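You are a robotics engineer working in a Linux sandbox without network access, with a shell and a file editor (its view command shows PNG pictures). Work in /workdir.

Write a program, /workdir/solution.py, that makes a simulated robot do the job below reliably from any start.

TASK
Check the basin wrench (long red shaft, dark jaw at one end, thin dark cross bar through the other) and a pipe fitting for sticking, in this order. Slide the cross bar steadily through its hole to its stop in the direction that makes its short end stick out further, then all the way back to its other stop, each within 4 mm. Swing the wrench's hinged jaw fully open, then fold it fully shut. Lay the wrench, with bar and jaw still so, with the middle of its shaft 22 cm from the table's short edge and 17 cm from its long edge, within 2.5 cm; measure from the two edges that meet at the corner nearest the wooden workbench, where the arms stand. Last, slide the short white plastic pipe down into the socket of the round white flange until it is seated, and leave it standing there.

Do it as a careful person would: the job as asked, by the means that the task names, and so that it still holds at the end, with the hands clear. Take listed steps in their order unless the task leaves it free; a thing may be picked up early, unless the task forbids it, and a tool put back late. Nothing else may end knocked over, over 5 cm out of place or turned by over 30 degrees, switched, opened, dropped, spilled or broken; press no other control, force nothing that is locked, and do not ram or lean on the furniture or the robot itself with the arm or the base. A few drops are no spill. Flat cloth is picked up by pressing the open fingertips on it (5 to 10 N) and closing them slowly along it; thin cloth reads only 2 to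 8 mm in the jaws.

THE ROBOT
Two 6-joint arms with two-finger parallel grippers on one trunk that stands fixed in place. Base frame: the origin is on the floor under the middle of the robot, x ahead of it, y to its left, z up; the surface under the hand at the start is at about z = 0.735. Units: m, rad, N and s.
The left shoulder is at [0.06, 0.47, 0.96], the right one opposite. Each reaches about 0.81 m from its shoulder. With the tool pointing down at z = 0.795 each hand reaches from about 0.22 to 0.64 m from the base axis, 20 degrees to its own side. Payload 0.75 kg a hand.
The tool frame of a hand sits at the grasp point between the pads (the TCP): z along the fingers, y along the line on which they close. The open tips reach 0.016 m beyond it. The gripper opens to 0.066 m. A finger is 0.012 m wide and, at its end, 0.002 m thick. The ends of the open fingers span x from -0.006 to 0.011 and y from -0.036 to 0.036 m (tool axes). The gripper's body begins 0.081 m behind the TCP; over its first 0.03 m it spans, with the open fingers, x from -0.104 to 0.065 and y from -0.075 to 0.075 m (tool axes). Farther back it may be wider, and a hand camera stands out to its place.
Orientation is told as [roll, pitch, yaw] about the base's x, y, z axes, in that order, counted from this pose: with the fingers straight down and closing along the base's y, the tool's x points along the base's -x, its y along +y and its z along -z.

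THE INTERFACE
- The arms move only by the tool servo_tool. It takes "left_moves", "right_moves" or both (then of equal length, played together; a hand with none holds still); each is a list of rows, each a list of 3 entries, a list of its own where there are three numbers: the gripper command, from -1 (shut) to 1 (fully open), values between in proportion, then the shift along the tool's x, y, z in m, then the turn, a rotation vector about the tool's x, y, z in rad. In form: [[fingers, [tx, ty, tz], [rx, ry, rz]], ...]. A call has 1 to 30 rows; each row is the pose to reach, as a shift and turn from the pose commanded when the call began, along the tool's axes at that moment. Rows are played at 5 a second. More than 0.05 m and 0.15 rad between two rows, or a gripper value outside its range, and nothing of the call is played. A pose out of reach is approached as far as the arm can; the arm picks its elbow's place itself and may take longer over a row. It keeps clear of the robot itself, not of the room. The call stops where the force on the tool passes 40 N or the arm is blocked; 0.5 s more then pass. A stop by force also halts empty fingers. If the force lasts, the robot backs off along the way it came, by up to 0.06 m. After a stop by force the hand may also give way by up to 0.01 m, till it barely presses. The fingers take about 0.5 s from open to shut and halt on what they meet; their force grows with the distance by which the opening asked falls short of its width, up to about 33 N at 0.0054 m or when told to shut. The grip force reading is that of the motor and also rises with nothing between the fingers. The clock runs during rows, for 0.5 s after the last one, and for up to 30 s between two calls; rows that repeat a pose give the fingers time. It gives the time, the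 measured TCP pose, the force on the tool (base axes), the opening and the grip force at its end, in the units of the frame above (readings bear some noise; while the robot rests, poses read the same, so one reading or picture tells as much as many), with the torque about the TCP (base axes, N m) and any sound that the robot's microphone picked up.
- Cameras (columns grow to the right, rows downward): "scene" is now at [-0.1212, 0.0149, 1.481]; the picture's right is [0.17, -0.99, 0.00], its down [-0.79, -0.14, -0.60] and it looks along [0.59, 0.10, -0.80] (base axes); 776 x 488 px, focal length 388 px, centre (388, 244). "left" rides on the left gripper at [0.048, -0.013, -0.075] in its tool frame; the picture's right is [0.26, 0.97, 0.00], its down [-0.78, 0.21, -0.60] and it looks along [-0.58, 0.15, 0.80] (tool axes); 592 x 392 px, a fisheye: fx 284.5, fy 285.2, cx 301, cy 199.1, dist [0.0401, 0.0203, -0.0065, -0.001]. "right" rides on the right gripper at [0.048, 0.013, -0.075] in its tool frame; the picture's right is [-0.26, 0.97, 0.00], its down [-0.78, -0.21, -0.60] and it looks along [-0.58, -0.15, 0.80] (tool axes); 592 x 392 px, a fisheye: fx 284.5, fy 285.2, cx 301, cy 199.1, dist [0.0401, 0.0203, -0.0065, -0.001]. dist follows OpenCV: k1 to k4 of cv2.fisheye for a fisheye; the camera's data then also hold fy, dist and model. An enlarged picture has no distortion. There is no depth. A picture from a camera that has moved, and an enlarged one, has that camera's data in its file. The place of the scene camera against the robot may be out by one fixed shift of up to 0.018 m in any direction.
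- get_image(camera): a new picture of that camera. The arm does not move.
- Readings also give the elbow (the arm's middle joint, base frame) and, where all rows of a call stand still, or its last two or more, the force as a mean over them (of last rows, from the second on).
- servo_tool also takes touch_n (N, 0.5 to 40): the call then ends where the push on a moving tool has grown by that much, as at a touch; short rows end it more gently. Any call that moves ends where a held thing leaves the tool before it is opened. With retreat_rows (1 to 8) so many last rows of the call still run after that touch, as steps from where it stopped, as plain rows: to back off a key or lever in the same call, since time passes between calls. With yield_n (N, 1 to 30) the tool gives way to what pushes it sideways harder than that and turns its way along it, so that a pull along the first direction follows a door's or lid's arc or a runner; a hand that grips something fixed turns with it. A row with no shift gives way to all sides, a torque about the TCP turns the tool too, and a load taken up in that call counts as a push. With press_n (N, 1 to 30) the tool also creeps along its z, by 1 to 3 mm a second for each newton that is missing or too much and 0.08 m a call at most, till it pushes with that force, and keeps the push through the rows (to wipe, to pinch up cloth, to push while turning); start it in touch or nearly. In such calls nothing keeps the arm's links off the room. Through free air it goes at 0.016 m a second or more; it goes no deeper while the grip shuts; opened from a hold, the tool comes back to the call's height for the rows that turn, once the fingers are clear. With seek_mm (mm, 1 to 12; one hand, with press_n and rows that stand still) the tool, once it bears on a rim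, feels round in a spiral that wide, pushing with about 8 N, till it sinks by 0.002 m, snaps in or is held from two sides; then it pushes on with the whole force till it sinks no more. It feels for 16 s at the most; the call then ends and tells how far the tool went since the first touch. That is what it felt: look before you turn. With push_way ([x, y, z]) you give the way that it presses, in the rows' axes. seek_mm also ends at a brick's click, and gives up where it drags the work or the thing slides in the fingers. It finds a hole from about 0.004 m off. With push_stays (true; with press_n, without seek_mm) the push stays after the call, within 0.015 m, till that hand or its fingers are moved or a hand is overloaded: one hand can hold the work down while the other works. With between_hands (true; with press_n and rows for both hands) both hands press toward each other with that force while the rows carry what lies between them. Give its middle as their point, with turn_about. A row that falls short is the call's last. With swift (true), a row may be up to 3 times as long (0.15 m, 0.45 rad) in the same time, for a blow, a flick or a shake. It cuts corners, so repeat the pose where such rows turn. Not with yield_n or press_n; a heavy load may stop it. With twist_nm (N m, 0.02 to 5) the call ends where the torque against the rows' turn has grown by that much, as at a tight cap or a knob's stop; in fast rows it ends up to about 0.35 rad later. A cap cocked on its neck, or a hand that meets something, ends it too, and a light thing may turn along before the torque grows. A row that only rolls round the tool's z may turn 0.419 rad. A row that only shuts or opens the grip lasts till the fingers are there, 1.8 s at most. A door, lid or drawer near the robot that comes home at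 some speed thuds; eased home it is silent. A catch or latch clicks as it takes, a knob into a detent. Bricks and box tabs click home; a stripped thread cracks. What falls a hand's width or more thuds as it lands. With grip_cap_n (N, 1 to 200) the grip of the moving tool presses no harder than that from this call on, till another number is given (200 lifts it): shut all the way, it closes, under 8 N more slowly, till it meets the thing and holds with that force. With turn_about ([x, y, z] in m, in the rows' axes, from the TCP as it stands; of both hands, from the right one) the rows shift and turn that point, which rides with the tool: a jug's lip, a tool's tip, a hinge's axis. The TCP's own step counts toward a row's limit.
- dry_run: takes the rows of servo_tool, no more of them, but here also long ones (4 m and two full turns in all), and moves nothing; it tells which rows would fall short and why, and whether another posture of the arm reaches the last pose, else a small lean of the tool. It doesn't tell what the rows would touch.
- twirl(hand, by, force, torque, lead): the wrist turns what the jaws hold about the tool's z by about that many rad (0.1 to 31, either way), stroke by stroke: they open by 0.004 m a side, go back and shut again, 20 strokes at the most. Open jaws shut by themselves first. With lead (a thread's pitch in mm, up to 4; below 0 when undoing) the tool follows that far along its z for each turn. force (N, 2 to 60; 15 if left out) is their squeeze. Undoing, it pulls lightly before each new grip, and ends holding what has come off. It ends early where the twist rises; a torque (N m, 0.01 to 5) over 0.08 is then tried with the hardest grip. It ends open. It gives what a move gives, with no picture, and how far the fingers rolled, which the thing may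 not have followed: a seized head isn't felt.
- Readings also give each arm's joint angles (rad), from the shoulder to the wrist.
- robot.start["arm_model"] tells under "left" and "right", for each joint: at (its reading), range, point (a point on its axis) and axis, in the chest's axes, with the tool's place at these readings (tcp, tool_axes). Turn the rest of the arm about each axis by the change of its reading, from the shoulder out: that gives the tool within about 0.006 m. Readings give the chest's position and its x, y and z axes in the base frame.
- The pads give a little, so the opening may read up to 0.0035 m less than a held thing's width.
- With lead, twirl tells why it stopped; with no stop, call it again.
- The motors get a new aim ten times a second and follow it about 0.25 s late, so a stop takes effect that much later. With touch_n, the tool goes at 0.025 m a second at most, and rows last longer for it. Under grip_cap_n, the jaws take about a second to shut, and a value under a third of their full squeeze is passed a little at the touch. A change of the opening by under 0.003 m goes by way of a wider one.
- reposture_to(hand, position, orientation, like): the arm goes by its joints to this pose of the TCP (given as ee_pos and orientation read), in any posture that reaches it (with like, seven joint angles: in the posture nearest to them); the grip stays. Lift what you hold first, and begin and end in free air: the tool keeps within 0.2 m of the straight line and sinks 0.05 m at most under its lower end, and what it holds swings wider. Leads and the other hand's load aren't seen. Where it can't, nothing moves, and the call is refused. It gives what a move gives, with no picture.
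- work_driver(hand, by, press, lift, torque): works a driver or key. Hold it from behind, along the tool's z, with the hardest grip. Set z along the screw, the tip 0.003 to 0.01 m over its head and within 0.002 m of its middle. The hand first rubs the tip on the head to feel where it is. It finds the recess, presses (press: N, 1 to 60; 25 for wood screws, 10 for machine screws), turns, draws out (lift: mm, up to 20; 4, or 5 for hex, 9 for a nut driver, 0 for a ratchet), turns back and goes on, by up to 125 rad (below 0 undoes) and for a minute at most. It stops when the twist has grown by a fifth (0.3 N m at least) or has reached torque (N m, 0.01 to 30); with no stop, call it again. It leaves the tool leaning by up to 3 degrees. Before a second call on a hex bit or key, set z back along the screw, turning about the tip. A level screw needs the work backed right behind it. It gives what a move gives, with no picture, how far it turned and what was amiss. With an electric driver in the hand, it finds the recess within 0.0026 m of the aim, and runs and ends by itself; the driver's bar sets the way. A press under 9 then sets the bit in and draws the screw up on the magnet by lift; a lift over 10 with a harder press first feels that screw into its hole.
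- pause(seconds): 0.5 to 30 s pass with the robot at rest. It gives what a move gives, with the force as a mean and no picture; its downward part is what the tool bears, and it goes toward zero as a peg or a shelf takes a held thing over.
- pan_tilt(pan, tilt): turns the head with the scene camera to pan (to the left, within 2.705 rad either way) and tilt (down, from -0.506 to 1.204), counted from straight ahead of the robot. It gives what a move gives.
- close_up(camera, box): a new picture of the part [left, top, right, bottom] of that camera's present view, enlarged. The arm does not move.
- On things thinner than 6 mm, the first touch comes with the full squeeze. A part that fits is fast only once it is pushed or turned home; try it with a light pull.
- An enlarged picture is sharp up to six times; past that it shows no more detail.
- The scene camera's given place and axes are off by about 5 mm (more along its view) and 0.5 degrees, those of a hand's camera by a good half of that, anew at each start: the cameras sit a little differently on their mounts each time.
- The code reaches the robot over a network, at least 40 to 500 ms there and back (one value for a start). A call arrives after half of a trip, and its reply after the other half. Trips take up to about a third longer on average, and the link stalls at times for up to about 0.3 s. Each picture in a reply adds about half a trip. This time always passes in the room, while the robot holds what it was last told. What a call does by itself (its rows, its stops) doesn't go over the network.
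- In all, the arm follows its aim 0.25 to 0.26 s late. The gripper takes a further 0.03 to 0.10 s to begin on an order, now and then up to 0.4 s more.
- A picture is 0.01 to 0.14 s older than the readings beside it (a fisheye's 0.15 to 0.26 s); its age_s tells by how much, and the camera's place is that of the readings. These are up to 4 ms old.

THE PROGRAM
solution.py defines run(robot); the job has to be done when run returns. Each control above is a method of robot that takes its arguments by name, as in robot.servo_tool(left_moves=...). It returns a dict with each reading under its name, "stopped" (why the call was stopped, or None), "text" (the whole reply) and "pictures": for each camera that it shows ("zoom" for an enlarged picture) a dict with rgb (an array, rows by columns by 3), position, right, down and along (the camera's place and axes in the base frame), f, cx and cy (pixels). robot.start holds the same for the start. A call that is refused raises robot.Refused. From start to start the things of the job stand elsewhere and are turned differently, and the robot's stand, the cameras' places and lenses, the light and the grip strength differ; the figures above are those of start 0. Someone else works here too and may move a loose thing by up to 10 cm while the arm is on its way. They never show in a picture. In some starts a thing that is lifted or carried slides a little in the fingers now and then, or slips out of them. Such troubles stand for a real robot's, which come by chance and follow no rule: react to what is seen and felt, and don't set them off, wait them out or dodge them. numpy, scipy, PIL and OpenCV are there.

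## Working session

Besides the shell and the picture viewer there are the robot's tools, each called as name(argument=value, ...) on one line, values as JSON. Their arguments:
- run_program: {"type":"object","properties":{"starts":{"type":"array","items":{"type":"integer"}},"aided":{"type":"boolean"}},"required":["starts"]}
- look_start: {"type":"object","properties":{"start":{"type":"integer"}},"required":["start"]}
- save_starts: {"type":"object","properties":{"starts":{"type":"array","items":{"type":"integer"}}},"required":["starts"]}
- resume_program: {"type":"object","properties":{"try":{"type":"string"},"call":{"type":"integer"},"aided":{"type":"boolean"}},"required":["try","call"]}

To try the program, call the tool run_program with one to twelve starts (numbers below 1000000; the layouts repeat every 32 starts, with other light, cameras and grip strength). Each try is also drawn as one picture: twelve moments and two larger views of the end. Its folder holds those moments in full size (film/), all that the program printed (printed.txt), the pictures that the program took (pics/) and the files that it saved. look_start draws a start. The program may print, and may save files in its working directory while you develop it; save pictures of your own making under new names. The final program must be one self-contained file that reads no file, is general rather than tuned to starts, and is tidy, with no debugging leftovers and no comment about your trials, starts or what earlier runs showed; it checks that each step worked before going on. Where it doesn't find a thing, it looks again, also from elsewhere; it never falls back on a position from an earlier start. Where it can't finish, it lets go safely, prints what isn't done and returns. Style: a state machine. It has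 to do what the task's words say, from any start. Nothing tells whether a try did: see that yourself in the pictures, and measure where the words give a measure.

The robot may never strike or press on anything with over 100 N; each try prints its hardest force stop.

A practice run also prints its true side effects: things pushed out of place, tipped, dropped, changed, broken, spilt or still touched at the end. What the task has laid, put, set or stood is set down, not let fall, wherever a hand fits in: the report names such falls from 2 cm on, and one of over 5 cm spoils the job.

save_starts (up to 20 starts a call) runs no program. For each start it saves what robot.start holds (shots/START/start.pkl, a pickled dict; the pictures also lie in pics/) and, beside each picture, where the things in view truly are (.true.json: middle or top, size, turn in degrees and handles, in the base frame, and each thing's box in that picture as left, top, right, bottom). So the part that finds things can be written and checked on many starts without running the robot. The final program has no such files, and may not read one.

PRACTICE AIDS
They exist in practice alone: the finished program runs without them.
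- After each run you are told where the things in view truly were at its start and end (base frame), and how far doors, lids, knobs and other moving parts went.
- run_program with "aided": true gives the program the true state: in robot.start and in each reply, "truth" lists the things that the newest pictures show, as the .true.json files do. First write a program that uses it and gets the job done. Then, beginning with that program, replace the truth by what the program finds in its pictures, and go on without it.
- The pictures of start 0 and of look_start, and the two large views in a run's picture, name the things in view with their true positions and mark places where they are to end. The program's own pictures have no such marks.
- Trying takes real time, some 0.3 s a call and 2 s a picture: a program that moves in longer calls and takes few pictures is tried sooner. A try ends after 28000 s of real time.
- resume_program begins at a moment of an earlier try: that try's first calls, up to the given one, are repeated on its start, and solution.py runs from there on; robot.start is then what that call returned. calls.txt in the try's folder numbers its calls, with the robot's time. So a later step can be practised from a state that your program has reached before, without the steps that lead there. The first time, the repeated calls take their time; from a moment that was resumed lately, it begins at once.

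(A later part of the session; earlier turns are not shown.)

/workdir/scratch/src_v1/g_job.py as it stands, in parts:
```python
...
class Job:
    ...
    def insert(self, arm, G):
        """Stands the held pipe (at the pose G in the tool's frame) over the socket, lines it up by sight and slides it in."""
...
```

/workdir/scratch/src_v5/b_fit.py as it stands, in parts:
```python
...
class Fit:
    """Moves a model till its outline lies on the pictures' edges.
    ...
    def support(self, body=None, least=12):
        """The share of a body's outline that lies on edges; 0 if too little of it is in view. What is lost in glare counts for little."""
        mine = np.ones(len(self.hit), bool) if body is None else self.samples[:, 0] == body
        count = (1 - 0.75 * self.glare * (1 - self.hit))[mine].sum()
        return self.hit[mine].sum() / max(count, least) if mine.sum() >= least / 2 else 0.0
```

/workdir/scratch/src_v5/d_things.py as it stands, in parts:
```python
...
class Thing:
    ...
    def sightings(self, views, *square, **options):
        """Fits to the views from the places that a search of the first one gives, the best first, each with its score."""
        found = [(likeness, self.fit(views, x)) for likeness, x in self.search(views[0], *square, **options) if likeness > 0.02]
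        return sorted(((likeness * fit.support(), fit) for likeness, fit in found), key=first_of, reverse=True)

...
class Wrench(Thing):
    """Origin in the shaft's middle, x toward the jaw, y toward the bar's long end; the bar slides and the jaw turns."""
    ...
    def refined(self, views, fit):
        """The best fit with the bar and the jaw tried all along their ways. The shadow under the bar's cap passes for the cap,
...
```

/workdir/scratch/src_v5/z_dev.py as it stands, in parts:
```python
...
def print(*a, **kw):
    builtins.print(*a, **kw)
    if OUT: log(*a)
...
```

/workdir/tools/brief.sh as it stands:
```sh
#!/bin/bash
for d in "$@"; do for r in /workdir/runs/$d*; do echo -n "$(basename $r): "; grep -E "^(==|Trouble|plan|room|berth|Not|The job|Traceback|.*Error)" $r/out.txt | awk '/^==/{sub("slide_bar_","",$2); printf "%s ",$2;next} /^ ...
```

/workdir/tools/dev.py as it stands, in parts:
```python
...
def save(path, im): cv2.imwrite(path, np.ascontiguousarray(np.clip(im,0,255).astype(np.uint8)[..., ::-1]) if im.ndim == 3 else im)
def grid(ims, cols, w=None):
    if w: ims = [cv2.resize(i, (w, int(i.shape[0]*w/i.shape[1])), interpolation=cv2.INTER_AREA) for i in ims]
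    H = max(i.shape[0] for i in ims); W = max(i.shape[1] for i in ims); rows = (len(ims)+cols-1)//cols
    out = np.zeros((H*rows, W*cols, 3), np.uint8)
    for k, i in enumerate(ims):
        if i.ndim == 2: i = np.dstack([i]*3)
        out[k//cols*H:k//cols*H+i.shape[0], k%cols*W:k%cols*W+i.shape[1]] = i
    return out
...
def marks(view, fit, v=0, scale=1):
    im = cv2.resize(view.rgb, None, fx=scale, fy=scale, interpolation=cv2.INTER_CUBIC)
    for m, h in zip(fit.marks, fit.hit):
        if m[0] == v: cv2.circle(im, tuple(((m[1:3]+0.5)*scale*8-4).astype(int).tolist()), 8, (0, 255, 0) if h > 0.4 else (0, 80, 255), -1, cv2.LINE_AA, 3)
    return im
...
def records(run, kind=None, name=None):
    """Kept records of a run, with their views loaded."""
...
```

run_program(starts=[19,20,21,23,26,27,29,30], aided=true)

```text
start 19: the program ran to its end; ended at 462 s after 211 calls; force stops 0; side effects: none; picture: runs/044_start19/film.png
truly, at the start (base frame, m): wrench cross bar middle [0.304, 0.067, 0.744], slid to 0.008 (shut 0.0, open 0.03); wrench jaw middle [0.523, 0.234, 0.746], turned to 0.2 degrees (shut 0.0, open 60.0); basin wrench middle [0.415, 0.139, 0.745], turned 46.0 degrees; white pipe stub middle [0.384, -0.049, 0.746], turned -117.0 degrees; socket flange middle [0.511, 0.026, 0.751], turned -45.0 degrees; bagged supply tube middle [0.379, 0.251, 0.745], turned 43.0 degrees; rubber eraser block middle [0.552, -0.177, 0.747], turned 35.0 degrees; large roller wheel middle [0.537, 0.104, 0.747], turned to 0.7 degrees (shut 0.0, open 360.0); brad box middle [0.604, 0.317, 0.746], turned 108.0 degrees; rubber stopper middle [0.574, -0.202, 0.746], turned 45.0 degrees; carpenter pencil middle [0.604, -0.139, 0.741], turned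 27.0 degrees; steel coupler middle [0.604, -0.177, 0.744], turned 45.0 degrees; midget wrench pouch middle [0.622, 0.021, 0.738], turned 44.0 degrees; rubber washer middle [0.623, -0.156, 0.74], turned 45.0 degrees; large socket middle [0.636, -0.143, 0.748], turned 45.0 degrees; spline roller middle [0.625, 0.099, 0.747], turned -3.0 degrees
truly, at the end (base frame, m): wrench cross bar middle [0.301, -0.027, 0.744], slid to 0.0004 (shut 0.0, open 0.03); wrench jaw middle [0.519, 0.143, 0.746], turned to 0.0 degrees (shut 0.0, open 60.0); basin wrench middle [0.414, 0.043, 0.745], turned 49.0 degrees; white pipe stub middle [0.517, 0.033, 0.796], turned 124.0 degrees; socket flange middle [0.517, 0.033, 0.751], turned -42.0 degrees; bagged supply tube middle [0.379, 0.251, 0.745], turned 43.0 degrees
truly, parts that move: wrench cross bar slides from 0 (shut) to 30 (open) mm: 8 at the start, -0 to 30 on the way, 0.4 at the end; wrench jaw turns from 0 (shut) to 60 (open) degrees: 0.2 at the start, 0 to 60 on the way, 0 at the end; large roller wheel turns from 0 (shut) to 360 (open) degrees: 0.7 at the start, 0.7 to 0.7 on the way, 0.7 at the end; small roller wheel turns from 0 (shut) to 360 (open) degrees: 0.4 at the start, 0.4 to 0.4 on the way, 0.4 at the end; left tool box latch turns from 0 (shut) to 100 (open) degrees: 84 at the start, 84 to 84 on the way, 84 at the end
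Trouble: the wrench is unclear
The job is done.

start 20: the program ran to its end; ended at 391 s after 177 calls; force stops 0; side effects: none; picture: runs/044_start20/film.png
truly, at the start (base frame, m): wrench cross bar middle [0.305, 0.009, 0.744], slid to 0.008 (shut 0.0, open 0.03); wrench jaw middle [0.524, 0.176, 0.746], turned to 0.2 degrees (shut 0.0, open 60.0); basin wrench middle [0.415, 0.08, 0.745], turned 46.0 degrees; white pipe stub middle [0.396, -0.102, 0.746], turned 132.0 degrees; socket flange middle [0.476, -0.046, 0.751], turned -156.0 degrees; bagged supply tube middle [0.379, 0.251, 0.745], turned 43.0 degrees; large roller wheel middle [0.537, 0.104, 0.747], turned to 0.7 degrees (shut 0.0, open 360.0); rubber eraser block middle [0.552, -0.177, 0.747], turned 35.0 degrees; brad box middle [0.604, 0.318, 0.746], turned 108.0 degrees; spline roller middle [0.625, 0.1, 0.747], turned -3.0 degrees; square key middle [0.58, -0.175, 0.742], turned -56.0 degrees; rubber stopper middle [0.574, -0.202, 0.746], turned 45.0 degrees; carpenter pencil middle [0.604, -0.139, 0.741], turned 27.0 degrees; brass slug middle [0.6, -0.156, 0.741], turned 45.0 degrees; steel coupler middle [0.604, -0.176, 0.744], turned 45.0 degrees; midget wrench pouch middle [0.622, 0.021, 0.738], turned 44.0 degrees
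truly, at the end (base frame, m): wrench cross bar middle [0.283, 0.042, 0.744], slid to 0.0002 (shut 0.0, open 0.03); wrench jaw middle [0.559, 0.055, 0.746], turned to 0.0 degrees (shut 0.0, open 60.0); basin wrench middle [0.416, 0.034, 0.745], turned 13.0 degrees; folding table top [0.778, -0.141, 0.735], turned -45.0 degrees; white pipe stub middle [0.479, -0.043, 0.796], turned 104.0 degrees; socket flange middle [0.479, -0.043, 0.751], turned -156.0 degrees; bagged supply tube middle [0.379, 0.251, 0.745], turned 43.0 degrees
truly, parts that move: wrench cross bar slides from 0 (shut) to 30 (open) mm: 8 at the start, -0 to 30 on the way, 0.2 at the end; wrench jaw turns from 0 (shut) to 60 (open) degrees: 0.2 at the start, -0 to 60 on the way, 0 at the end; large roller wheel turns from 0 (shut) to 360 (open) degrees: 0.7 at the start, 0.7 to 0.7 on the way, 0.7 at the end; small roller wheel turns from 0 (shut) to 360 (open) degrees: 0.4 at the start, 0.4 to 0.4 on the way, 0.4 at the end; left tool box latch turns from 0 (shut) to 100 (open) degrees: 84 at the start, 84 to 84 on the way, 84 at the end
The job is done.

start 21: the program ran to its end; ended at 416 s after 185 calls; force stops 0; side effects: none; picture: runs/044_start21/film.png
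truly, at the start (base frame, m): wrench cross bar middle [0.278, 0.013, 0.744], slid to 0.008 (shut 0.0, open 0.03); wrench jaw middle [0.497, 0.18, 0.746], turned to 0.2 degrees (shut 0.0, open 60.0); basin wrench middle [0.388, 0.085, 0.745], turned 46.0 degrees; white pipe stub middle [0.397, -0.049, 0.746], turned -57.0 degrees; socket flange middle [0.472, 0.022, 0.751], turned -38.0 degrees; bagged supply tube middle [0.379, 0.251, 0.745], turned 43.0 degrees; large roller wheel middle [0.537, 0.104, 0.747], turned to 0.7 degrees (shut 0.0, open 360.0); brad box middle [0.604, 0.317, 0.746], turned 108.0 degrees; rubber eraser block middle [0.552, -0.177, 0.747], turned 35.0 degrees; square key middle [0.58, -0.175, 0.742], turned -56.0 degrees; rubber stopper middle [0.574, -0.202, 0.746], turned 45.0 degrees; dark nut middle [0.588, -0.166, 0.741], turned 45.0 degrees; spline roller middle [0.625, 0.099, 0.747], turned -3.0 degrees; solder spool middle [0.681, 0.29, 0.756], turned 5.0 degrees; brass slug middle [0.6, -0.157, 0.741], turned 45.0 degrees; carpenter pencil middle [0.604, -0.139, 0.741], turned 27.0 degrees
truly, at the end (base frame, m): wrench cross bar middle [0.31, -0.046, 0.744], slid to 0.0005 (shut 0.0, open 0.03); wrench jaw middle [0.496, 0.159, 0.746], turned to -0.0 degrees (shut 0.0, open 60.0); basin wrench middle [0.41, 0.043, 0.745], turned 58.0 degrees; folding table top [0.778, -0.141, 0.735], turned -45.0 degrees; white pipe stub middle [0.47, 0.022, 0.796], turned -67.0 degrees; socket flange middle [0.47, 0.022, 0.751], turned -39.0 degrees; bagged supply tube middle [0.379, 0.251, 0.745], turned 43.0 degrees
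truly, parts that move: wrench cross bar slides from 0 (shut) to 30 (open) mm: 8 at the start, -0 to 30 on the way, 0.5 at the end; wrench jaw turns from 0 (shut) to 60 (open) degrees: 0.2 at the start, 0 to 60 on the way, -0 at the end; large roller wheel turns from 0 (shut) to 360 (open) degrees: 0.7 at the start, 0.7 to 0.7 on the way, 0.7 at the end; small roller wheel turns from 0 (shut) to 360 (open) degrees: 0.4 at the start, 0.4 to 0.4 on the way, 0.4 at the end; left tool box latch turns from 0 (shut) to 100 (open) degrees: 84 at the start, 84 to 84 on the way, 84 at the end
The job is done.

start 23: the program ran to its end; ended at 362 s after 173 calls; force stops 0; side effects: none; picture: runs/044_start23/film.png
truly, at the start (base frame, m): wrench cross bar middle [0.265, -0.001, 0.744], slid to 0.008 (shut 0.0, open 0.03); wrench jaw middle [0.484, 0.166, 0.746], turned to 0.2 degrees (shut 0.0, open 60.0); basin wrench middle [0.376, 0.07, 0.745], turned 46.0 degrees; white pipe stub middle [0.455, -0.091, 0.746], turned -57.0 degrees; socket flange middle [0.511, 0.026, 0.751], turned -45.0 degrees; bagged supply tube middle [0.379, 0.251, 0.745], turned 43.0 degrees; brad box middle [0.604, 0.317, 0.746], turned 108.0 degrees; large roller wheel middle [0.537, 0.104, 0.747], turned to 0.7 degrees (shut 0.0, open 360.0); solder spool middle [0.681, 0.29, 0.756], turned 5.0 degrees; torpedo level middle [0.683, 0.198, 0.747], turned 136.0 degrees; spline roller middle [0.625, 0.099, 0.747], turned -3.0 degrees; rubber stopper middle [0.574, -0.202, 0.746], turned 45.0 degrees; large screwdriver middle [0.639, 0.158, 0.748], turned 153.0 degrees; steel coupler middle [0.604, -0.177, 0.744], turned 45.0 degrees; bagged drain plug middle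 [0.765, 0.209, 0.775], turned -45.0 degrees; midget wrench pouch middle [0.622, 0.021, 0.738], turned 44.0 degrees
truly, at the end (base frame, m): wrench cross bar middle [0.348, -0.074, 0.744], slid to 0.0 (shut 0.0, open 0.03); wrench jaw middle [0.46, 0.179, 0.746], turned to 0.0 degrees (shut 0.0, open 60.0); basin wrench middle [0.415, 0.042, 0.745], turned 77.0 degrees; white pipe stub middle [0.511, 0.024, 0.796], turned -151.0 degrees; socket flange middle [0.511, 0.024, 0.751], turned -44.0 degrees; bagged supply tube middle [0.379, 0.251, 0.745], turned 43.0 degrees
truly, parts that move: wrench cross bar slides from 0 (shut) to 30 (open) mm: 8 at the start, -0 to 30 on the way, 0 at the end; wrench jaw turns from 0 (shut) to 60 (open) degrees: 0.2 at the start, 0 to 60 on the way, 0 at the end; large roller wheel turns from 0 (shut) to 360 (open) degrees: 0.7 at the start, 0.7 to 0.7 on the way, 0.7 at the end; small roller wheel turns from 0 (shut) to 360 (open) degrees: 0.4 at the start, 0.4 to 0.4 on the way, 0.4 at the end
The job is done.

start 26: the program ran to its end; ended at 454 s after 207 calls; force stops 0; side effects: none; picture: runs/044_start26/film.png
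truly, at the start (base frame, m): wrench cross bar middle [0.27, -0.003, 0.744], slid to 0.008 (shut 0.0, open 0.03); wrench jaw middle [0.489, 0.164, 0.746], turned to 0.2 degrees (shut 0.0, open 60.0); basin wrench middle [0.381, 0.068, 0.745], turned 46.0 degrees; white pipe stub middle [0.4, -0.071, 0.746], turned -3.0 degrees; socket flange middle [0.481, 0.016, 0.751], turned 45.0 degrees; bagged supply tube middle [0.379, 0.251, 0.745], turned 43.0 degrees; large roller wheel middle [0.537, 0.104, 0.747], turned to 0.7 degrees (shut 0.0, open 360.0); rubber eraser block middle [0.552, -0.177, 0.747], turned 35.0 degrees; square key middle [0.58, -0.175, 0.742], turned -56.0 degrees; rubber stopper middle [0.574, -0.202, 0.746], turned 45.0 degrees; brad box middle [0.604, 0.317, 0.746], turned 108.0 degrees; carpenter pencil middle [0.604, -0.139, 0.741], turned 27.0 degrees; steel coupler middle [0.604, -0.177, 0.744], turned 45.0 degrees; rubber washer middle [0.623, -0.156, 0.74], turned 45.0 degrees; spline roller middle [0.625, 0.099, 0.747], turned -3.0 degrees; large socket middle [0.636, -0.143, 0.748], turned 45.0 degrees
truly, at the end (base frame, m): wrench cross bar middle [0.314, -0.045, 0.744], slid to 0.0002 (shut 0.0, open 0.03); wrench jaw middle [0.505, 0.155, 0.746], turned to -0.0 degrees (shut 0.0, open 60.0); basin wrench middle [0.416, 0.041, 0.745], turned 57.0 degrees; folding table top [0.778, -0.141, 0.735], turned -45.0 degrees; white pipe stub middle [0.481, 0.018, 0.796], turned -70.0 degrees; socket flange middle [0.481, 0.018, 0.751], turned 45.0 degrees; bagged supply tube middle [0.379, 0.251, 0.745], turned 43.0 degrees
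truly, parts that move: wrench cross bar slides from 0 (shut) to 30 (open) mm: 8 at the start, 0.2 to 30 on the way, 0.2 at the end; wrench jaw turns from 0 (shut) to 60 (open) degrees: 0.2 at the start, 0 to 60 on the way, -0 at the end; large roller wheel turns from 0 (shut) to 360 (open) degrees: 0.7 at the start, 0.7 to 0.7 on the way, 0.7 at the end; small roller wheel turns from 0 (shut) to 360 (open) degrees: 0.4 at the start, 0.4 to 0.4 on the way, 0.4 at the end; left tool box latch turns from 0 (shut) to 100 (open) degrees: 84 at the start, 84 to 84 on the way, 84 at the end
Trouble: the basin wrench is not where it was
The job is done.

start 27: the program ran to its end; ended at 452 s after 182 calls; force stops 0; side effects: none; picture: runs/044_start27/film.png
truly, at the start (base frame, m): wrench cross bar middle [0.305, 0.022, 0.744], slid to 0.008 (shut 0.0, open 0.03); wrench jaw middle [0.524, 0.189, 0.746], turned to 0.2 degrees (shut 0.0, open 60.0); basin wrench middle [0.416, 0.094, 0.745], turned 46.0 degrees; white pipe stub middle [0.422, -0.142, 0.746], turned 41.0 degrees; socket flange middle [0.489, -0.041, 0.751], turned 138.0 degrees; bagged supply tube middle [0.379, 0.251, 0.745], turned 43.0 degrees; rubber eraser block middle [0.552, -0.177, 0.747], turned 35.0 degrees; square key middle [0.58, -0.175, 0.742], turned -56.0 degrees; large roller wheel middle [0.537, 0.104, 0.747], turned to 0.7 degrees (shut 0.0, open 360.0); rubber stopper middle [0.574, -0.202, 0.746], turned 45.0 degrees; brad box middle [0.604, 0.317, 0.746], turned 108.0 degrees; carpenter pencil middle [0.604, -0.139, 0.741], turned 27.0 degrees; brass slug middle [0.6, -0.157, 0.741], turned 45.0 degrees; steel coupler middle [0.604, -0.177, 0.744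], turned 45.0 degrees; rubber washer middle [0.623, -0.156, 0.74], turned 45.0 degrees; large socket middle [0.636, -0.143, 0.748], turned 45.0 degrees
truly, at the end (base frame, m): wrench cross bar middle [0.317, -0.053, 0.744], slid to 0.0002 (shut 0.0, open 0.03); wrench jaw middle [0.497, 0.157, 0.746], turned to 0.0 degrees (shut 0.0, open 60.0); basin wrench middle [0.414, 0.039, 0.745], turned 60.0 degrees; folding table top [0.778, -0.141, 0.735], turned -45.0 degrees; white pipe stub middle [0.487, -0.041, 0.796], turned -80.0 degrees; socket flange middle [0.487, -0.041, 0.751], turned 137.0 degrees; bagged supply tube middle [0.379, 0.251, 0.745], turned 43.0 degrees
truly, parts that move: wrench cross bar slides from 0 (shut) to 30 (open) mm: 8 at the start, -0 to 30 on the way, 0.2 at the end; wrench jaw turns from 0 (shut) to 60 (open) degrees: 0.2 at the start, -0 to 60 on the way, 0 at the end; large roller wheel turns from 0 (shut) to 360 (open) degrees: 0.7 at the start, 0.7 to 0.7 on the way, 0.7 at the end; small roller wheel turns from 0 (shut) to 360 (open) degrees: 0.4 at the start, 0.4 to 0.7 on the way, 0.7 at the end; left tool box latch turns from 0 (shut) to 100 (open) degrees: 84 at the start, 84 to 84 on the way, 84 at the end
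The job is done.

start 29: the program ran to its end; ended at 375 s after 179 calls; force stops 0; side effects: none; picture: runs/044_start29/film.png
truly, at the start (base frame, m): wrench cross bar middle [0.251, 0.031, 0.744], slid to 0.008 (shut 0.0, open 0.03); wrench jaw middle [0.47, 0.198, 0.746], turned to 0.2 degrees (shut 0.0, open 60.0); basin wrench middle [0.362, 0.103, 0.745], turned 46.0 degrees; white pipe stub middle [0.355, -0.075, 0.746], turned 178.0 degrees; socket flange middle [0.462, 0.016, 0.751], turned 108.0 degrees; bagged supply tube middle [0.379, 0.251, 0.745], turned 43.0 degrees; rubber eraser block middle [0.552, -0.177, 0.747], turned 35.0 degrees; large roller wheel middle [0.537, 0.104, 0.747], turned to 0.7 degrees (shut 0.0, open 360.0); square key middle [0.58, -0.175, 0.742], turned -56.0 degrees; rubber stopper middle [0.574, -0.202, 0.746], turned 45.0 degrees; carpenter pencil middle [0.604, -0.139, 0.741], turned 27.0 degrees; brass slug middle [0.6, -0.157, 0.741], turned 45.0 degrees; steel coupler middle [0.604, -0.177, 0.744], turned 45.0 degrees; midget wrench pouch middle [0.622, 0.021, 0.738], turned 44.0 degrees; rubber washer middle [0.623, -0.156, 0.74], turned 45.0 degrees; large socket middle [0.636, -0.143, 0.748], turned 45.0 degrees
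truly, at the end (base frame, m): wrench cross bar middle [0.301, -0.015, 0.744], slid to 0.0001 (shut 0.0, open 0.03); wrench jaw middle [0.523, 0.15, 0.746], turned to -0.0 degrees (shut 0.0, open 60.0); basin wrench middle [0.416, 0.053, 0.745], turned 48.0 degrees; folding table top [0.778, -0.141, 0.735], turned -45.0 degrees; white pipe stub middle [0.468, 0.013, 0.796], turned 102.0 degrees; socket flange middle [0.468, 0.013, 0.751], turned 108.0 degrees; bagged supply tube middle [0.379, 0.251, 0.745], turned 43.0 degrees
truly, parts that move: wrench cross bar slides from 0 (shut) to 30 (open) mm: 8 at the start, -0 to 30 on the way, 0.1 at the end; wrench jaw turns from 0 (shut) to 60 (open) degrees: 0.2 at the start, -0 to 60 on the way, -0 at the end; large roller wheel turns from 0 (shut) to 360 (open) degrees: 0.7 at the start, 0.7 to 0.7 on the way, 0.7 at the end; small roller wheel turns from 0 (shut) to 360 (open) degrees: 0.4 at the start, 0.4 to 0.4 on the way, 0.4 at the end; left tool box latch turns from 0 (shut) to 100 (open) degrees: 84 at the start, 84 to 84 on the way, 84 at the end
The job is done.

start 30: the program ran to its end; ended at 384 s after 176 calls; force stops 0; side effects: none; picture: runs/044_start30/film.png
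truly, at the start (base frame, m): wrench cross bar middle [0.245, 0.032, 0.744], slid to 0.008 (shut 0.0, open 0.03); wrench jaw middle [0.464, 0.199, 0.746], turned to 0.2 degrees (shut 0.0, open 60.0); basin wrench middle [0.355, 0.104, 0.745], turned 46.0 degrees; white pipe stub middle [0.382, -0.068, 0.746], turned 14.0 degrees; socket flange middle [0.476, 0.062, 0.751], turned -45.0 degrees; rubber eraser block middle [0.517, -0.142, 0.747], turned 35.0 degrees; bagged supply tube middle [0.344, 0.286, 0.745], turned 43.0 degrees; square key middle [0.544, -0.14, 0.742], turned -56.0 degrees; rubber stopper middle [0.539, -0.167, 0.746], turned 45.0 degrees; dark nut middle [0.552, -0.13, 0.741], turned 45.0 degrees; brass slug middle [0.565, -0.121, 0.741], turned 45.0 degrees; carpenter pencil middle [0.569, -0.103, 0.741], turned 27.0 degrees; steel coupler middle [0.569, -0.141, 0.744], turned 45.0 degrees; rubber washer middle [0.587, -0.12, 0.74], turned 45.0 degrees; large socket middle [0.601, -0.107, 0.748], turned 45.0 degrees; large roller wheel middle [0.501, 0.14, 0.747], turned to 0.7 degrees (shut 0.0, open 360.0)
truly, at the end (base frame, m): wrench cross bar middle [0.283, -0.018, 0.744], slid to 0.0004 (shut 0.0, open 0.03); wrench jaw middle [0.464, 0.192, 0.746], turned to -0.0 degrees (shut 0.0, open 60.0); basin wrench middle [0.381, 0.074, 0.745], turned 60.0 degrees; white pipe stub middle [0.481, 0.067, 0.796], turned -54.0 degrees; socket flange middle [0.481, 0.067, 0.751], turned -45.0 degrees; bagged supply tube middle [0.344, 0.286, 0.745], turned 43.0 degrees
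truly, parts that move: wrench cross bar slides from 0 (shut) to 30 (open) mm: 8 at the start, -0 to 29 on the way, 0.4 at the end; wrench jaw turns from 0 (shut) to 60 (open) degrees: 0.2 at the start, -0 to 60 on the way, -0 at the end; large roller wheel turns from 0 (shut) to 360 (open) degrees: 0.7 at the start, 0.7 to 0.7 on the way, 0.7 at the end; left tool box latch turns from 0 (shut) to 100 (open) degrees: 84 at the start, 84 to 84 on the way, 84 at the end; small roller wheel turns from 0 (shut) to 360 (open) degrees: 0.4 at the start, 0.4 to 0.4 on the way, 0.4 at the end
The job is done.
```

```bash
cd /workdir; tools/brief.sh 044_; for r in runs/044_*; do echo "## $r"; sed -n '/== find_socket/,$p' $r/out.txt | grep -E "pipe \[|socket \[|weave|   in |stands" | cut -c1-110; done
```

```text
044_start19:  out (b 0.2l) back (b 0.15l) swing_jaw (b 0.14l) lay_wrench [berth 0.99] (b 0.24l) check_wrench <Trouble: the wrench is unclear> recover survey lay_wrench [room 2.82] (b 1.32l) [berth 0.87] (b 0.28l) check_wrench survey seat_pipe (w 2.59r) find_socket enter_socket push_home check_all <The job is done.> 
044_start20:  out [room 7.07] (b 1.1l) (b 0.3l) back (b 0.36l) swing_jaw (b 0.0l) lay_wrench [berth 1.39] (b 0.36l) check_wrench survey seat_pipe (w 0.5r) find_socket enter_socket push_home check_all <The job is done.> 
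044_start21:  out (b 0.82r) back (b 0.44r) swing_jaw (b 0.12l) lay_wrench [berth 2.39] (w 0.11r) (b 0.57l) check_wrench survey seat_pipe (w 0.51r) find_socket enter_socket push_home check_all <The job is done.> 
044_start23:  out (b 0.0r) back (b 0.0r) swing_jaw (b 0.13l) lay_wrench [room 2.51] (b 1.01l) [berth 0.89] (b 0.31l) check_wrench survey seat_pipe (w 1.73l) find_socket enter_socket push_home check_all <The job is done.> 
044_start26:  out [room 2.3] (b 1.02l) (b 0.41l) back (b 0.41l) swing_jaw (b 0.01l) <Trouble: the basin wrench is not where it was> recover survey swing_jaw (b 0.0l) lay_wrench [berth 2.28] (w 0.12r) (b 0.47l) check_wrench survey seat_pipe (w 0.61r) find_socket enter_socket push_home check_all <The job is done.> 
044_start27:  out (b 0.14r) back (b 0.19r) swing_jaw (b 0.16l) lay_wrench [room 2.55] (b 1.05l) [berth 0.64] (b 0.31l) check_wrench survey seat_pipe (w 1.78r) find_socket enter_socket push_home check_all <The job is done.> 
044_start29:  out (b 0.08r) back (b 0.11r) swing_jaw (b 0.0l) lay_wrench [berth 2.61] (w 0.07r) (b 1.97l) check_wrench survey seat_pipe (w 0.51r) find_socket enter_socket push_home check_all <The job is done.> 
044_start30:  out (b 0.05r) out (b 0.03r) back (b 0.1r) swing_jaw (b 0.12l) lay_wrench [berth 0.32] (b 0.0l) check_wrench survey seat_pipe (w 0.96r) find_socket enter_socket push_home check_all <The job is done.> 
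## runs/044_start19
   pipe [-0.7  0.3 -2.8  0.  -2.9] 0.96
   socket [ 1.1  1.1 -2.3] [0.84, 0.81]
   weave [-1.3 -2.2 -2.4]  P 520,34,815 y32 t74 | F 508,26,751 y-45 t0
   weave [ 1.9 -1.3 -2.4]  P 523,35,815 y32 t74 | F 511,27,751 y-44 t0
   weave [ 3.   0.2 -2.9]  P 524,36,815 y32 t74 | F 513,29,751 y-43 t0
   weave [ 4.6  1.9 -2.6]  P 526,37,815 y31 t74 | F 514,30,751 y-43 t0
   weave [ 6.2  3.4 -3.2]  P 528,39,815 y32 t75 | F 516,32,751 y-43 t0
   in [ 0.3  0.4  2.1  5.1  3.  -2.9] W 414,43,745 y49 t0 | 0.0004 | 0.0 | P 517,32,808 y45 t89 | F 516,31,751
   in [ 0.7  2.2  2.3  4.8 -4.4  7.4] W 414,43,745 y49 t0 | 0.0004 | 0.0 | P 517,33,796 y61 t89 | F 517,32,751
   socket [-0.9  3.1  0.5] [0.82, 0.97]
   stands [508.   34.   -0.9   5.8  13.7] [0.89, 0.86, 0.95]
## runs/044_start20
   pipe [  0.8  -0.4  -1.9   0.  -16.1] 0.98
   socket [ 3.7  0.5 -1.2] [0.97, 0.92]
   weave [-1.9  0.3 -2.5]  P 488,-41,816 y16 t75 | F 475,-45,751 y-155 t0
   weave [ 0.3  1.4 -2.9]  P 490,-40,815 y16 t75 | F 477,-44,751 y-156 t0
   weave [ 2.8  2.2 -3.2]  P 492,-39,815 y16 t75 | F 480,-43,751 y-156 t0
   in [ 0.1  1.1  0.2 -3.5  3.9  1.5] W 416,34,745 y13 t0 | 0.0002 | 0.0 | P 479,-43,806 y-8 t89 | F 478,-42,7
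   in [ -0.2   0.7   2.2  -4.4 -10.9   5.5] W 416,34,745 y13 t0 | 0.0002 | 0.0 | P 479,-43,796 y-16 t90 | F 47
   socket [-0.1 -0.   2.1] [0.74, 0.85]
   stands [475.5 -38.6  -0.3   8.5  15. ] [0.88, 0.8, 1.0]
## runs/044_start21
   pipe [ 0.8  0.   0.   0.  21.3] 0.96
   socket [-0.7  0.1 -1.7] [0.94, 0.87]
   weave [-2.2 -0.2 -3.2]  P 482,26,815 y-156 t75 | F 470,20,751 y-39 t0
   in [-0.6  0.2 -0.1 -0.5  0.9  1.7] W 410,43,745 y58 t0 | 0.0005 | -0.0 | P 468,21,806 y-88 t90 | F 468,20,7
   in [ 0.8  1.6  1.6  9.6 -6.7  1.7] W 410,43,745 y58 t0 | 0.0005 | -0.0 | P 469,23,796 y-47 t90 | F 470,22,7
   socket [0.2 0.2 1.2] [0.77, 0.89]
   stands [484.5   9.4  -1.8  -1.    6.3] [0.88, 0.87, 0.96]
## runs/044_start23
   pipe [ 0.3  0.3 -1.   0.   8.2] 0.98
   socket [-0.5 -3.3 -0.3] [0.99, 0.89]
   weave [-1.7  1.5 -4.4]  P 514,12,816 y114 t76 | F 509,24,751 y-45 t0
   in [ 1.8  1.6  1.7  0.  -5.5  6.3] W 415,42,745 y77 t0 | 0.0 | 0.0 | P 511,28,809 y10 t90 | F 511,28,751 y-
   in [ 1.2 -1.3  1.2 -5.2 -8.6  4.2] W 415,42,745 y77 t0 | 0.0 | 0.0 | P 510,25,796 y-42 t90 | F 510,25,751 y
   socket [ 2.6 -2.4  1.8] [1.0, 0.84]
   stands [505.7  22.3  -0.4   3.4   9.7] [0.89, 0.87, 0.97]
## runs/044_start26
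   pipe [  0.4  -0.2   1.1   0.  -15.9] 0.96
   socket [0.8 0.3 0.4] [0.99, 0.85]
   weave [-1.2 -0.4 -3.8]  P 493,20,817 y-163 t76 | F 481,16,751 y45 t0
   in [-0.2  0.1  1.3  2.   3.  -0.8] W 416,41,745 y57 t0 | 0.0002 | -0.0 | P 480,16,810 y72 t90 | F 480,17,75
   in [ 0.5  1.4 -0.4  5.5 -5.4  0.7] W 416,41,745 y57 t0 | 0.0002 | -0.0 | P 481,18,796 y43 t91 | F 481,18,75
   socket [1.4 2.2 1.5] [0.74, 0.95]
   stands [485.3  30.3  -1.7   5.   10.4] [0.76, 0.86, 1.0]
## runs/044_start27
   pipe [ 0.5 -0.1 -0.5 10.1 -7.5] 0.97
   socket [-0.1  0.  -1.7] [1.0, 0.9]
   weave [-1.9 -1.3 -3.8]  P 500,-38,815 y-161 t76 | F 488,-43,751 y138 t0
   in [-0.9  0.5  0.8  5.4 -2.9  2.7] W 414,39,745 y60 t0 | 0.0002 | 0.0 | P 486,-43,808 y111 t90 | F 486,-42,
   in [ 0.6  1.6  1.4  5.2 -4.8  3.1] W 414,39,745 y60 t0 | 0.0002 | 0.0 | P 487,-41,796 y87 t90 | F 487,-41,7
   socket [-0.4  1.3  0.9] [0.98, 0.96]
   stands [493.2 -33.3   1.4  15.9   3.1] [0.85, 0.79, 0.98]
## runs/044_start29
   pipe [-0.9  0.   0.4 -1.5 -5.1] 0.98
   socket [-0.9 -0.1 -1.8] [0.89, 0.83]
   weave [-1.1  0.6 -3. ]  P 477,18,816 y17 t75 | F 465,14,751 y108 t0
   weave [ 1.1 -0.5 -3.3]  P 479,17,815 y18 t75 | F 467,13,751 y108 t0
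   in [ 2.1 -0.2  2.3  5.  -4.2 -3.6] W 416,53,745 y48 t0 | 0.0001 | -0.0 | P 469,12,808 y-14 t89 | F 468,12,7
   in [ 2.   1.8  1.9  3.6 -9.2 -0.3] W 416,53,745 y48 t0 | 0.0001 | -0.0 | P 468,13,796 y-11 t90 | F 468,13,7
   socket [-0.   1.9  0.7] [0.73, 0.81]
   stands [459.6  13.   -1.6   8.3  12.9] [0.83, 0.82, 0.92]
## runs/044_start30
   pipe [-0.6  0.5  1.2 -0.6 13. ] 0.95
   socket [-1.1  0.7  0. ] [0.85, 0.87]
   weave [-0.8 -0.5 -3. ]  P 488,69,815 y-148 t75 | F 477,62,751 y-45 t0
   weave [ 2.2 -1.2 -2.9]  P 491,68,815 y-149 t75 | F 480,61,751 y-45 t0
   weave [ 2.7  0.8 -3.1]  P 492,70,815 y-149 t75 | F 480,63,751 y-45 t0
   in [-1.1  1.1  0.5  2.4  2.1 -0.9] W 381,74,745 y60 t0 | 0.0004 | -0.0 | P 478,64,806 y-136 t89 | F 478,64,
   in [ 1.2  3.   2.   9.4 -6.3  2.4] W 381,74,745 y60 t0 | 0.0004 | -0.0 | P 481,67,796 y-71 t90 | F 481,67,7
   socket [2.2 3.5 1.1] [0.69, 0.95]
   stands [492.5  71.8  -0.6  -6.6   2.3] [0.95, 0.81, 0.96]
```

```bash
cd /workdir; grep -n -B22 -A3 "Trouble" runs/044_start19/out.txt | cut -c1-170; grep -n -B6 -A8 "Trouble" runs/044_start26/out.txt | cut -c1-200
```

```text
70-plan basin wrench 0 0.24 left [42. 43. 85.  0. 52. 91.]
71-   track basin wrench [(0.38, 0.59, [-1.0, -2.0, 0.0, -2.0])]
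72-   parts [0.48, 0.0, 0.79] [ 0.3  0.4  0.   1.2 10.  23.4] slide 5.0 jaw -3.2
73-   down [-1.3  0.1 -1.1  7.1  4.7  1.6]
74-   down [-0.9 -0.  -1.   5.8  4.6  1.4]
75-   down [-0.5  0.9 -0.3  4.4  4.5  4.2]
76-   held 0.0164 [-0.   0.7 -1.  -1.1 -1.   0. ] W 415,136,745 y48 t0 | 0.0 | 0.0 | P 384,-49,746 y-117 t0 | F 511,26,751 y-45 t0
77-   lifted 0.018 [  2.6  -2.2   3.3 -10.9  -7.4   7.8] W 418,133,766 y48 t1 | 0.0 | 0.0 | P 384,-49,746 y-117 t0 | F 511,26,751 y-45 t0
78-   carried [ 0.5 -0.1 -0.3 -5.2 -6.8  1.6] 0.0164 W 412,48,762 y48 t1 | 0.0 | 0.0 | P 384,-49,746 y-117 t0 | F 511,26,751 y-45 t0
79-   set [ 1.7 -2.7  0.7 -7.8 -7.1  3.1] W 413,46,745 y48 t1 | 0.0 | 0.0 | P 384,-49,746 y-117 t0 | F 511,26,751 y-45 t0
80-   track basin wrench [(0.41, 0.72, [3.0, -2.0, 0.0, 4.0])]
81-   parts [0.6, 0.0, 0.91] [ 0.3  0.4  0.   1.1 10.  21.8] slide 5.0 jaw -2.2
82-== check_wrench W 413,46,745 y48 t0 | 0.0 | 0.0 | P 384,-49,746 y-117 t0 | F 511,26,751 y-45 t0
83-   track basin wrench [(0.46, 0.75, [1.0, -1.0, 0.0, 5.0])]
84-   parts [0.68, 0.41, 0.94] [ 0.1  0.1  0.   0.9  0.4 10.9] slide 16.4 jaw -0.4
85-off goal [0.4 5.1]
86-   track basin wrench [(0.38, 0.68, [-1.0, -0.0, 0.0, 3.0])]
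87-   parts [0.67, 0.36, 0.0] [  0.1   0.2   0.    1.8   0.4 100. ] slide 4.3 jaw -0.4
88-   track basin wrench [(0.34, 0.75, [-1.0, -1.0, 0.0, -1.0])]
89-   parts [0.52, 0.32, 0.0] [  0.3   0.3   0.    3.7   0.6 100. ] slide 24.8 jaw 7.3
90-   track basin wrench [(0.34, 0.61, [-2.0, -2.0, 0.0, 9.0])]
91-   parts [0.67, 0.45, 0.0] [  0.1   0.2   0.    1.8   0.6 100. ] slide 0.5 jaw -0.4
92:Trouble: the wrench is unclear
93-== recover W 413,46,745 y48 t0 | 0.0 | 0.0 | P 384,-49,746 y-117 t0 | F 511,26,751 y-45 t0
94-== survey W 413,46,745 y48 t0 | 0.0 | 0.0 | P 384,-49,746 y-117 t0 | F 511,26,751 y-45 t0
95-   track basin wrench [(0.38, 0.76, [0.0, 0.0, 0.0, 2.0])]
64-   parts [0.5, 0.86, 0.0] [  0.2   0.2   0.    2.    0.3 100. ] slide 1.0 jaw 0.7
65-== swing_jaw W 421,144,745 y59 t0 | 0.0004 | 0.0 | P 400,-71,746 y-3 t0 | F 481,16,751 y45 t0
66-plan basin wrench 2 0.01 left [26. 47. 75. -0. 57. -5.]
67-   track basin wrench [(0.24, 0.56, [-18.0, -28.0, 0.0, 10.0])]
68-   parts [0.43, 0.0, 0.69] [ 0.3  0.2  0.   2.5 10.   8.4] slide 5.7 jaw -5.4
69-   track basin wrench [(0.04, 0.22, [-21.0, -25.0, 0.0, -21.0])]
70:Trouble: the basin wrench is not where it was
71-== recover W 376,80,745 y58 t0 | 0.0004 | 0.0 | P 400,-71,746 y-3 t0 | F 481,16,751 y45 t0
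72-== survey W 376,80,745 y58 t0 | 0.0004 | 0.0 | P 400,-71,746 y-3 t0 | F 481,16,751 y45 t0
73-   track basin wrench [(0.07, 0.32, [-16.0, -20.0, 0.0, -13.0])]
74-   find basin wrench [(0.53, 0.84, [0.38, 0.092]), (0.49, 0.79, [0.38, 0.092]), (0.27, 0.57, [0.368, 0.072]), (0.21, 0.52, [0.357, 0.054]), (0.14, 0.48, [0.391, 0.109])]
75-   parts [0.73, 0.91, 0.95] [ 0.2  0.2  0.   1.5  1.2 15.2] slide -1.2 jaw 0.4
76-   track basin wrench [(0.38, 0.79, [-0.0, 0.0, 0.0, -1.0])]
77-   parts [0.67, 0.84, 0.95] [ 0.1  0.1  0.   0.9  0.3 10.4] slide 0.1 jaw 0.0
78-   track flange [(0.48, 0.91, [-0.0, -0.0, 0.0, 0.0])]
```

```bash
cd /workdir; cat > scratch/w1.py <<'E'
import sys; sys.path.insert(0,'tools')
from dev import *
R=records(sys.argv[1],'track','basin wrench')
ims=[]
for k in map(int,sys.argv[2:]):
    r=R[k]; w=Wrench(); w.x=r['x'].copy(); v=r['views'][0]
    found = w.sightings([v], w.x, 0.025, 0.25) + w.sightings([v], w.x, 0.005, 0.03, count=1)
    fit=w.refined([v],max((f for s,f in found),key=Fit.support))
    print(k,len(R),v.path,[round(fit.support(b),2) for b in range(3)],fit.x[4:].round(4), r['truth'].get('wrench cross bar',{}).get('now'))
    ims.append(marks(v,fit))
save('scratch/o.png',grid(ims,2))
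E
grep -c "track basin" runs/044_start19/out.txt; grep -n "track basin" runs/044_start19/out.txt | awk -F: '{printf "%d:%s ", NR-1,$1}'; 
```

```text
26
0:7 1:11 2:16 3:20 4:26 5:33 6:40 7:44 8:51 9:55 10:62 11:66 12:71 13:80 14:83 15:86 16:88 17:90 18:95 19:102 20:110 21:114 22:123 23:126 24:130 25:157 
```

```bash
cd /workdir; sed -n 60,69p runs/044_start19/out.txt | cut -c1-150; sed -n 95,132p runs/044_start19/out.txt | cut -c1-150 | grep -v -E "down|flange|pipe"; python3 scratch/w1.py 044_start19 14 15 16 17
```

```text
   held 0.0266 [ 1.5 -0.9 -0.4 -3.  -2.8  3.2] W 416,137,745 y48 t0 | 0.0 | 0.6 | P 384,-49,746 y-117 t0 | F 511,26,751 y-45 t0
   stroke 0.0266 W 420,133,745 y50 t0 | 0.0 | 60.0 | P 384,-49,746 y-117 t0 | F 511,26,751 y-45 t0
   track basin wrench [(0.2, 0.59, [3.0, -4.0, 0.0, 36.0])]
   parts [0.56, 0.0, 0.58] [ 0.5  0.4  0.   4.7 10.  13.2] slide 5.0 jaw 59.4
   open True 60.4 W 420,133,745 y50 t0 | 0.0 | 60.0 | P 384,-49,746 y-117 t0 | F 511,26,751 y-45 t0
   stroke 0.0262 W 415,136,745 y48 t0 | 0.0 | -0.0 | P 384,-49,746 y-117 t0 | F 511,26,751 y-45 t0
   track basin wrench [(0.32, 0.59, [-4.0, 4.0, 0.0, -39.0])]
   parts [0.52, 0.0, 0.68] [ 0.2  0.2  0.   1.6 10.   9.3] slide 5.0 jaw -1.3
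== lay_wrench W 415,136,745 y48 t0 | 0.0 | 0.0 | P 384,-49,746 y-117 t0 | F 511,26,751 y-45 t0
berth 0.99 [-4.  8.] 48.0
   track basin wrench [(0.38, 0.76, [0.0, 0.0, 0.0, 2.0])]
   parts [0.68, 0.76, 0.93] [ 0.1  0.1  0.   0.9  0.4 10.8] slide -0.2 jaw 0.2
== lay_wrench W 413,46,745 y48 t0 | 0.0 | 0.0 | P 384,-49,746 y-117 t0 | F 511,26,751 y-45 t0
room 2.82 1.5 [ 0.40512291  0.10685462  0.744       1.04057099 -0.00019639  0.00371545]
plan basin wrench 0 1.32 left [49. 55. 61.  0. 64. 98.]
   track basin wrench [(0.42, 0.71, [-1.0, 1.0, 0.0, -2.0])]
   parts [0.58, 0.0, 0.9] [ 0.3  0.4  0.   1.1 10.  21.9] slide 4.5 jaw -3.2
   held 0.0168 [ 0.6 -1.   2.3 -4.8 -1.7 -0.2] W 415,45,745 y48 t0 | 0.0007 | 0.1 | P 384,-49,746 y-117 t0 | F 511,26,751 y-45 t0
   carried [ 0.2 -3.7  0.2 -6.2 -6.1 -8.6] 0.0168 W 415,101,745 y59 t0 | 0.0007 | 0.1 | P 384,-49,746 y-117 t0 | F 511,26,751 y-45 t0
   set [-0.3 -0.2 -0.   2.8  1.  -0.7] W 415,105,745 y60 t0 | 0.0007 | 0.1 | P 384,-49,746 y-117 t0 | F 511,26,751 y-45 t0
   track basin wrench [(0.36, 0.65, [0.0, -1.0, 0.0, 4.0])]
   parts [0.52, 0.0, 0.86] [ 0.3  0.4  0.   1.2 10.  24. ] slide 4.5 jaw -2.1
berth 0.87 [-4.  4.] 48.0
plan basin wrench 0 0.28 left [ 44.  46.  78.   0.  56. 105.]
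   track basin wrench [(0.4, 0.6, [-1.0, -1.0, 0.0, -2.0])]
   parts [0.47, 0.0, 0.8] [ 0.3  0.4  0.   1.3 10.  24.3] slide 4.5 jaw -1.6
   held 0.0169 [-0.2  0.3 -1.1  3.4  0.4 -1.1] W 415,105,745 y60 t0 | 0.0004 | 0.1 | P 384,-49,746 y-117 t0 | F 511,26,751 y-45 t0
   lifted 0.018 [-0.7  1.6 -1.3  0.5  3.3 -2.4] W 415,106,762 y60 t0 | 0.0004 | 0.0 | P 384,-49,746 y-117 t0 | F 511,26,751 y-45 t0
   carried [ 0.5 -2.6 -1.4 -3.5 -4.6  2.3] 0.0169 W 413,42,761 y49 t1 | 0.0004 | 0.0 | P 384,-49,746 y-117 t0 | F 511,26,751 y-45 t0
   set [ 1.6 -0.9  0.8 -2.4 -4.9 -1.6] W 414,44,745 y49 t1 | 0.0004 | 0.0 | P 384,-49,746 y-117 t0 | F 511,26,751 y-45 t0
   track basin wrench [(0.42, 0.71, [4.0, -0.0, 0.0, 3.0])]
   parts [0.59, 0.0, 0.92] [ 0.3  0.4  0.   1.1 10.  21.8] slide 4.5 jaw -2.3
== check_wrench W 414,43,745 y49 t0 | 0.0004 | 0.0 | P 384,-49,746 y-117 t0 | F 511,26,751 y-45 t0
   track basin wrench [(0.35, 0.73, [1.0, -2.0, 0.0, 5.0])]
   parts [0.64, 0.72, 0.93] [ 0.1  0.1  0.   0.9  0.4 10.8] slide -0.4 jaw 0.4
off goal [1.  2.5]
== survey W 414,43,745 y49 t0 | 0.0004 | 0.0 | P 384,-49,746 y-117 t0 | F 511,26,751 y-45 t0
   track basin wrench [(0.4, 0.73, [-0.0, -0.0, 0.0, 3.0])]
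   parts [0.67, 0.62, 0.94] [ 0.1  0.1  0.   0.9  0.4 10.9] slide 0.4 jaw 0.2
14 28 /workdir/runs/044_start19/pics/130_zoom.png [np.float64(0.48), 0.0, np.float64(0.79)] [ 0.005  -0.0558] 0.0
15 28 /workdir/runs/044_start19/pics/148_zoom.png [np.float64(0.6), 0.0, np.float64(0.91)] [ 0.005  -0.0384] 0.0
16 28 /workdir/runs/044_start19/pics/150_zoom.png [np.float64(0.68), np.float64(0.41), np.float64(0.94)] [ 0.0164 -0.0074] 0.0
17 28 /workdir/runs/044_start19/pics/153_zoom.png [np.float64(0.67), np.float64(0.36), 0.0] [ 0.0043 -0.0074] 0.0
```

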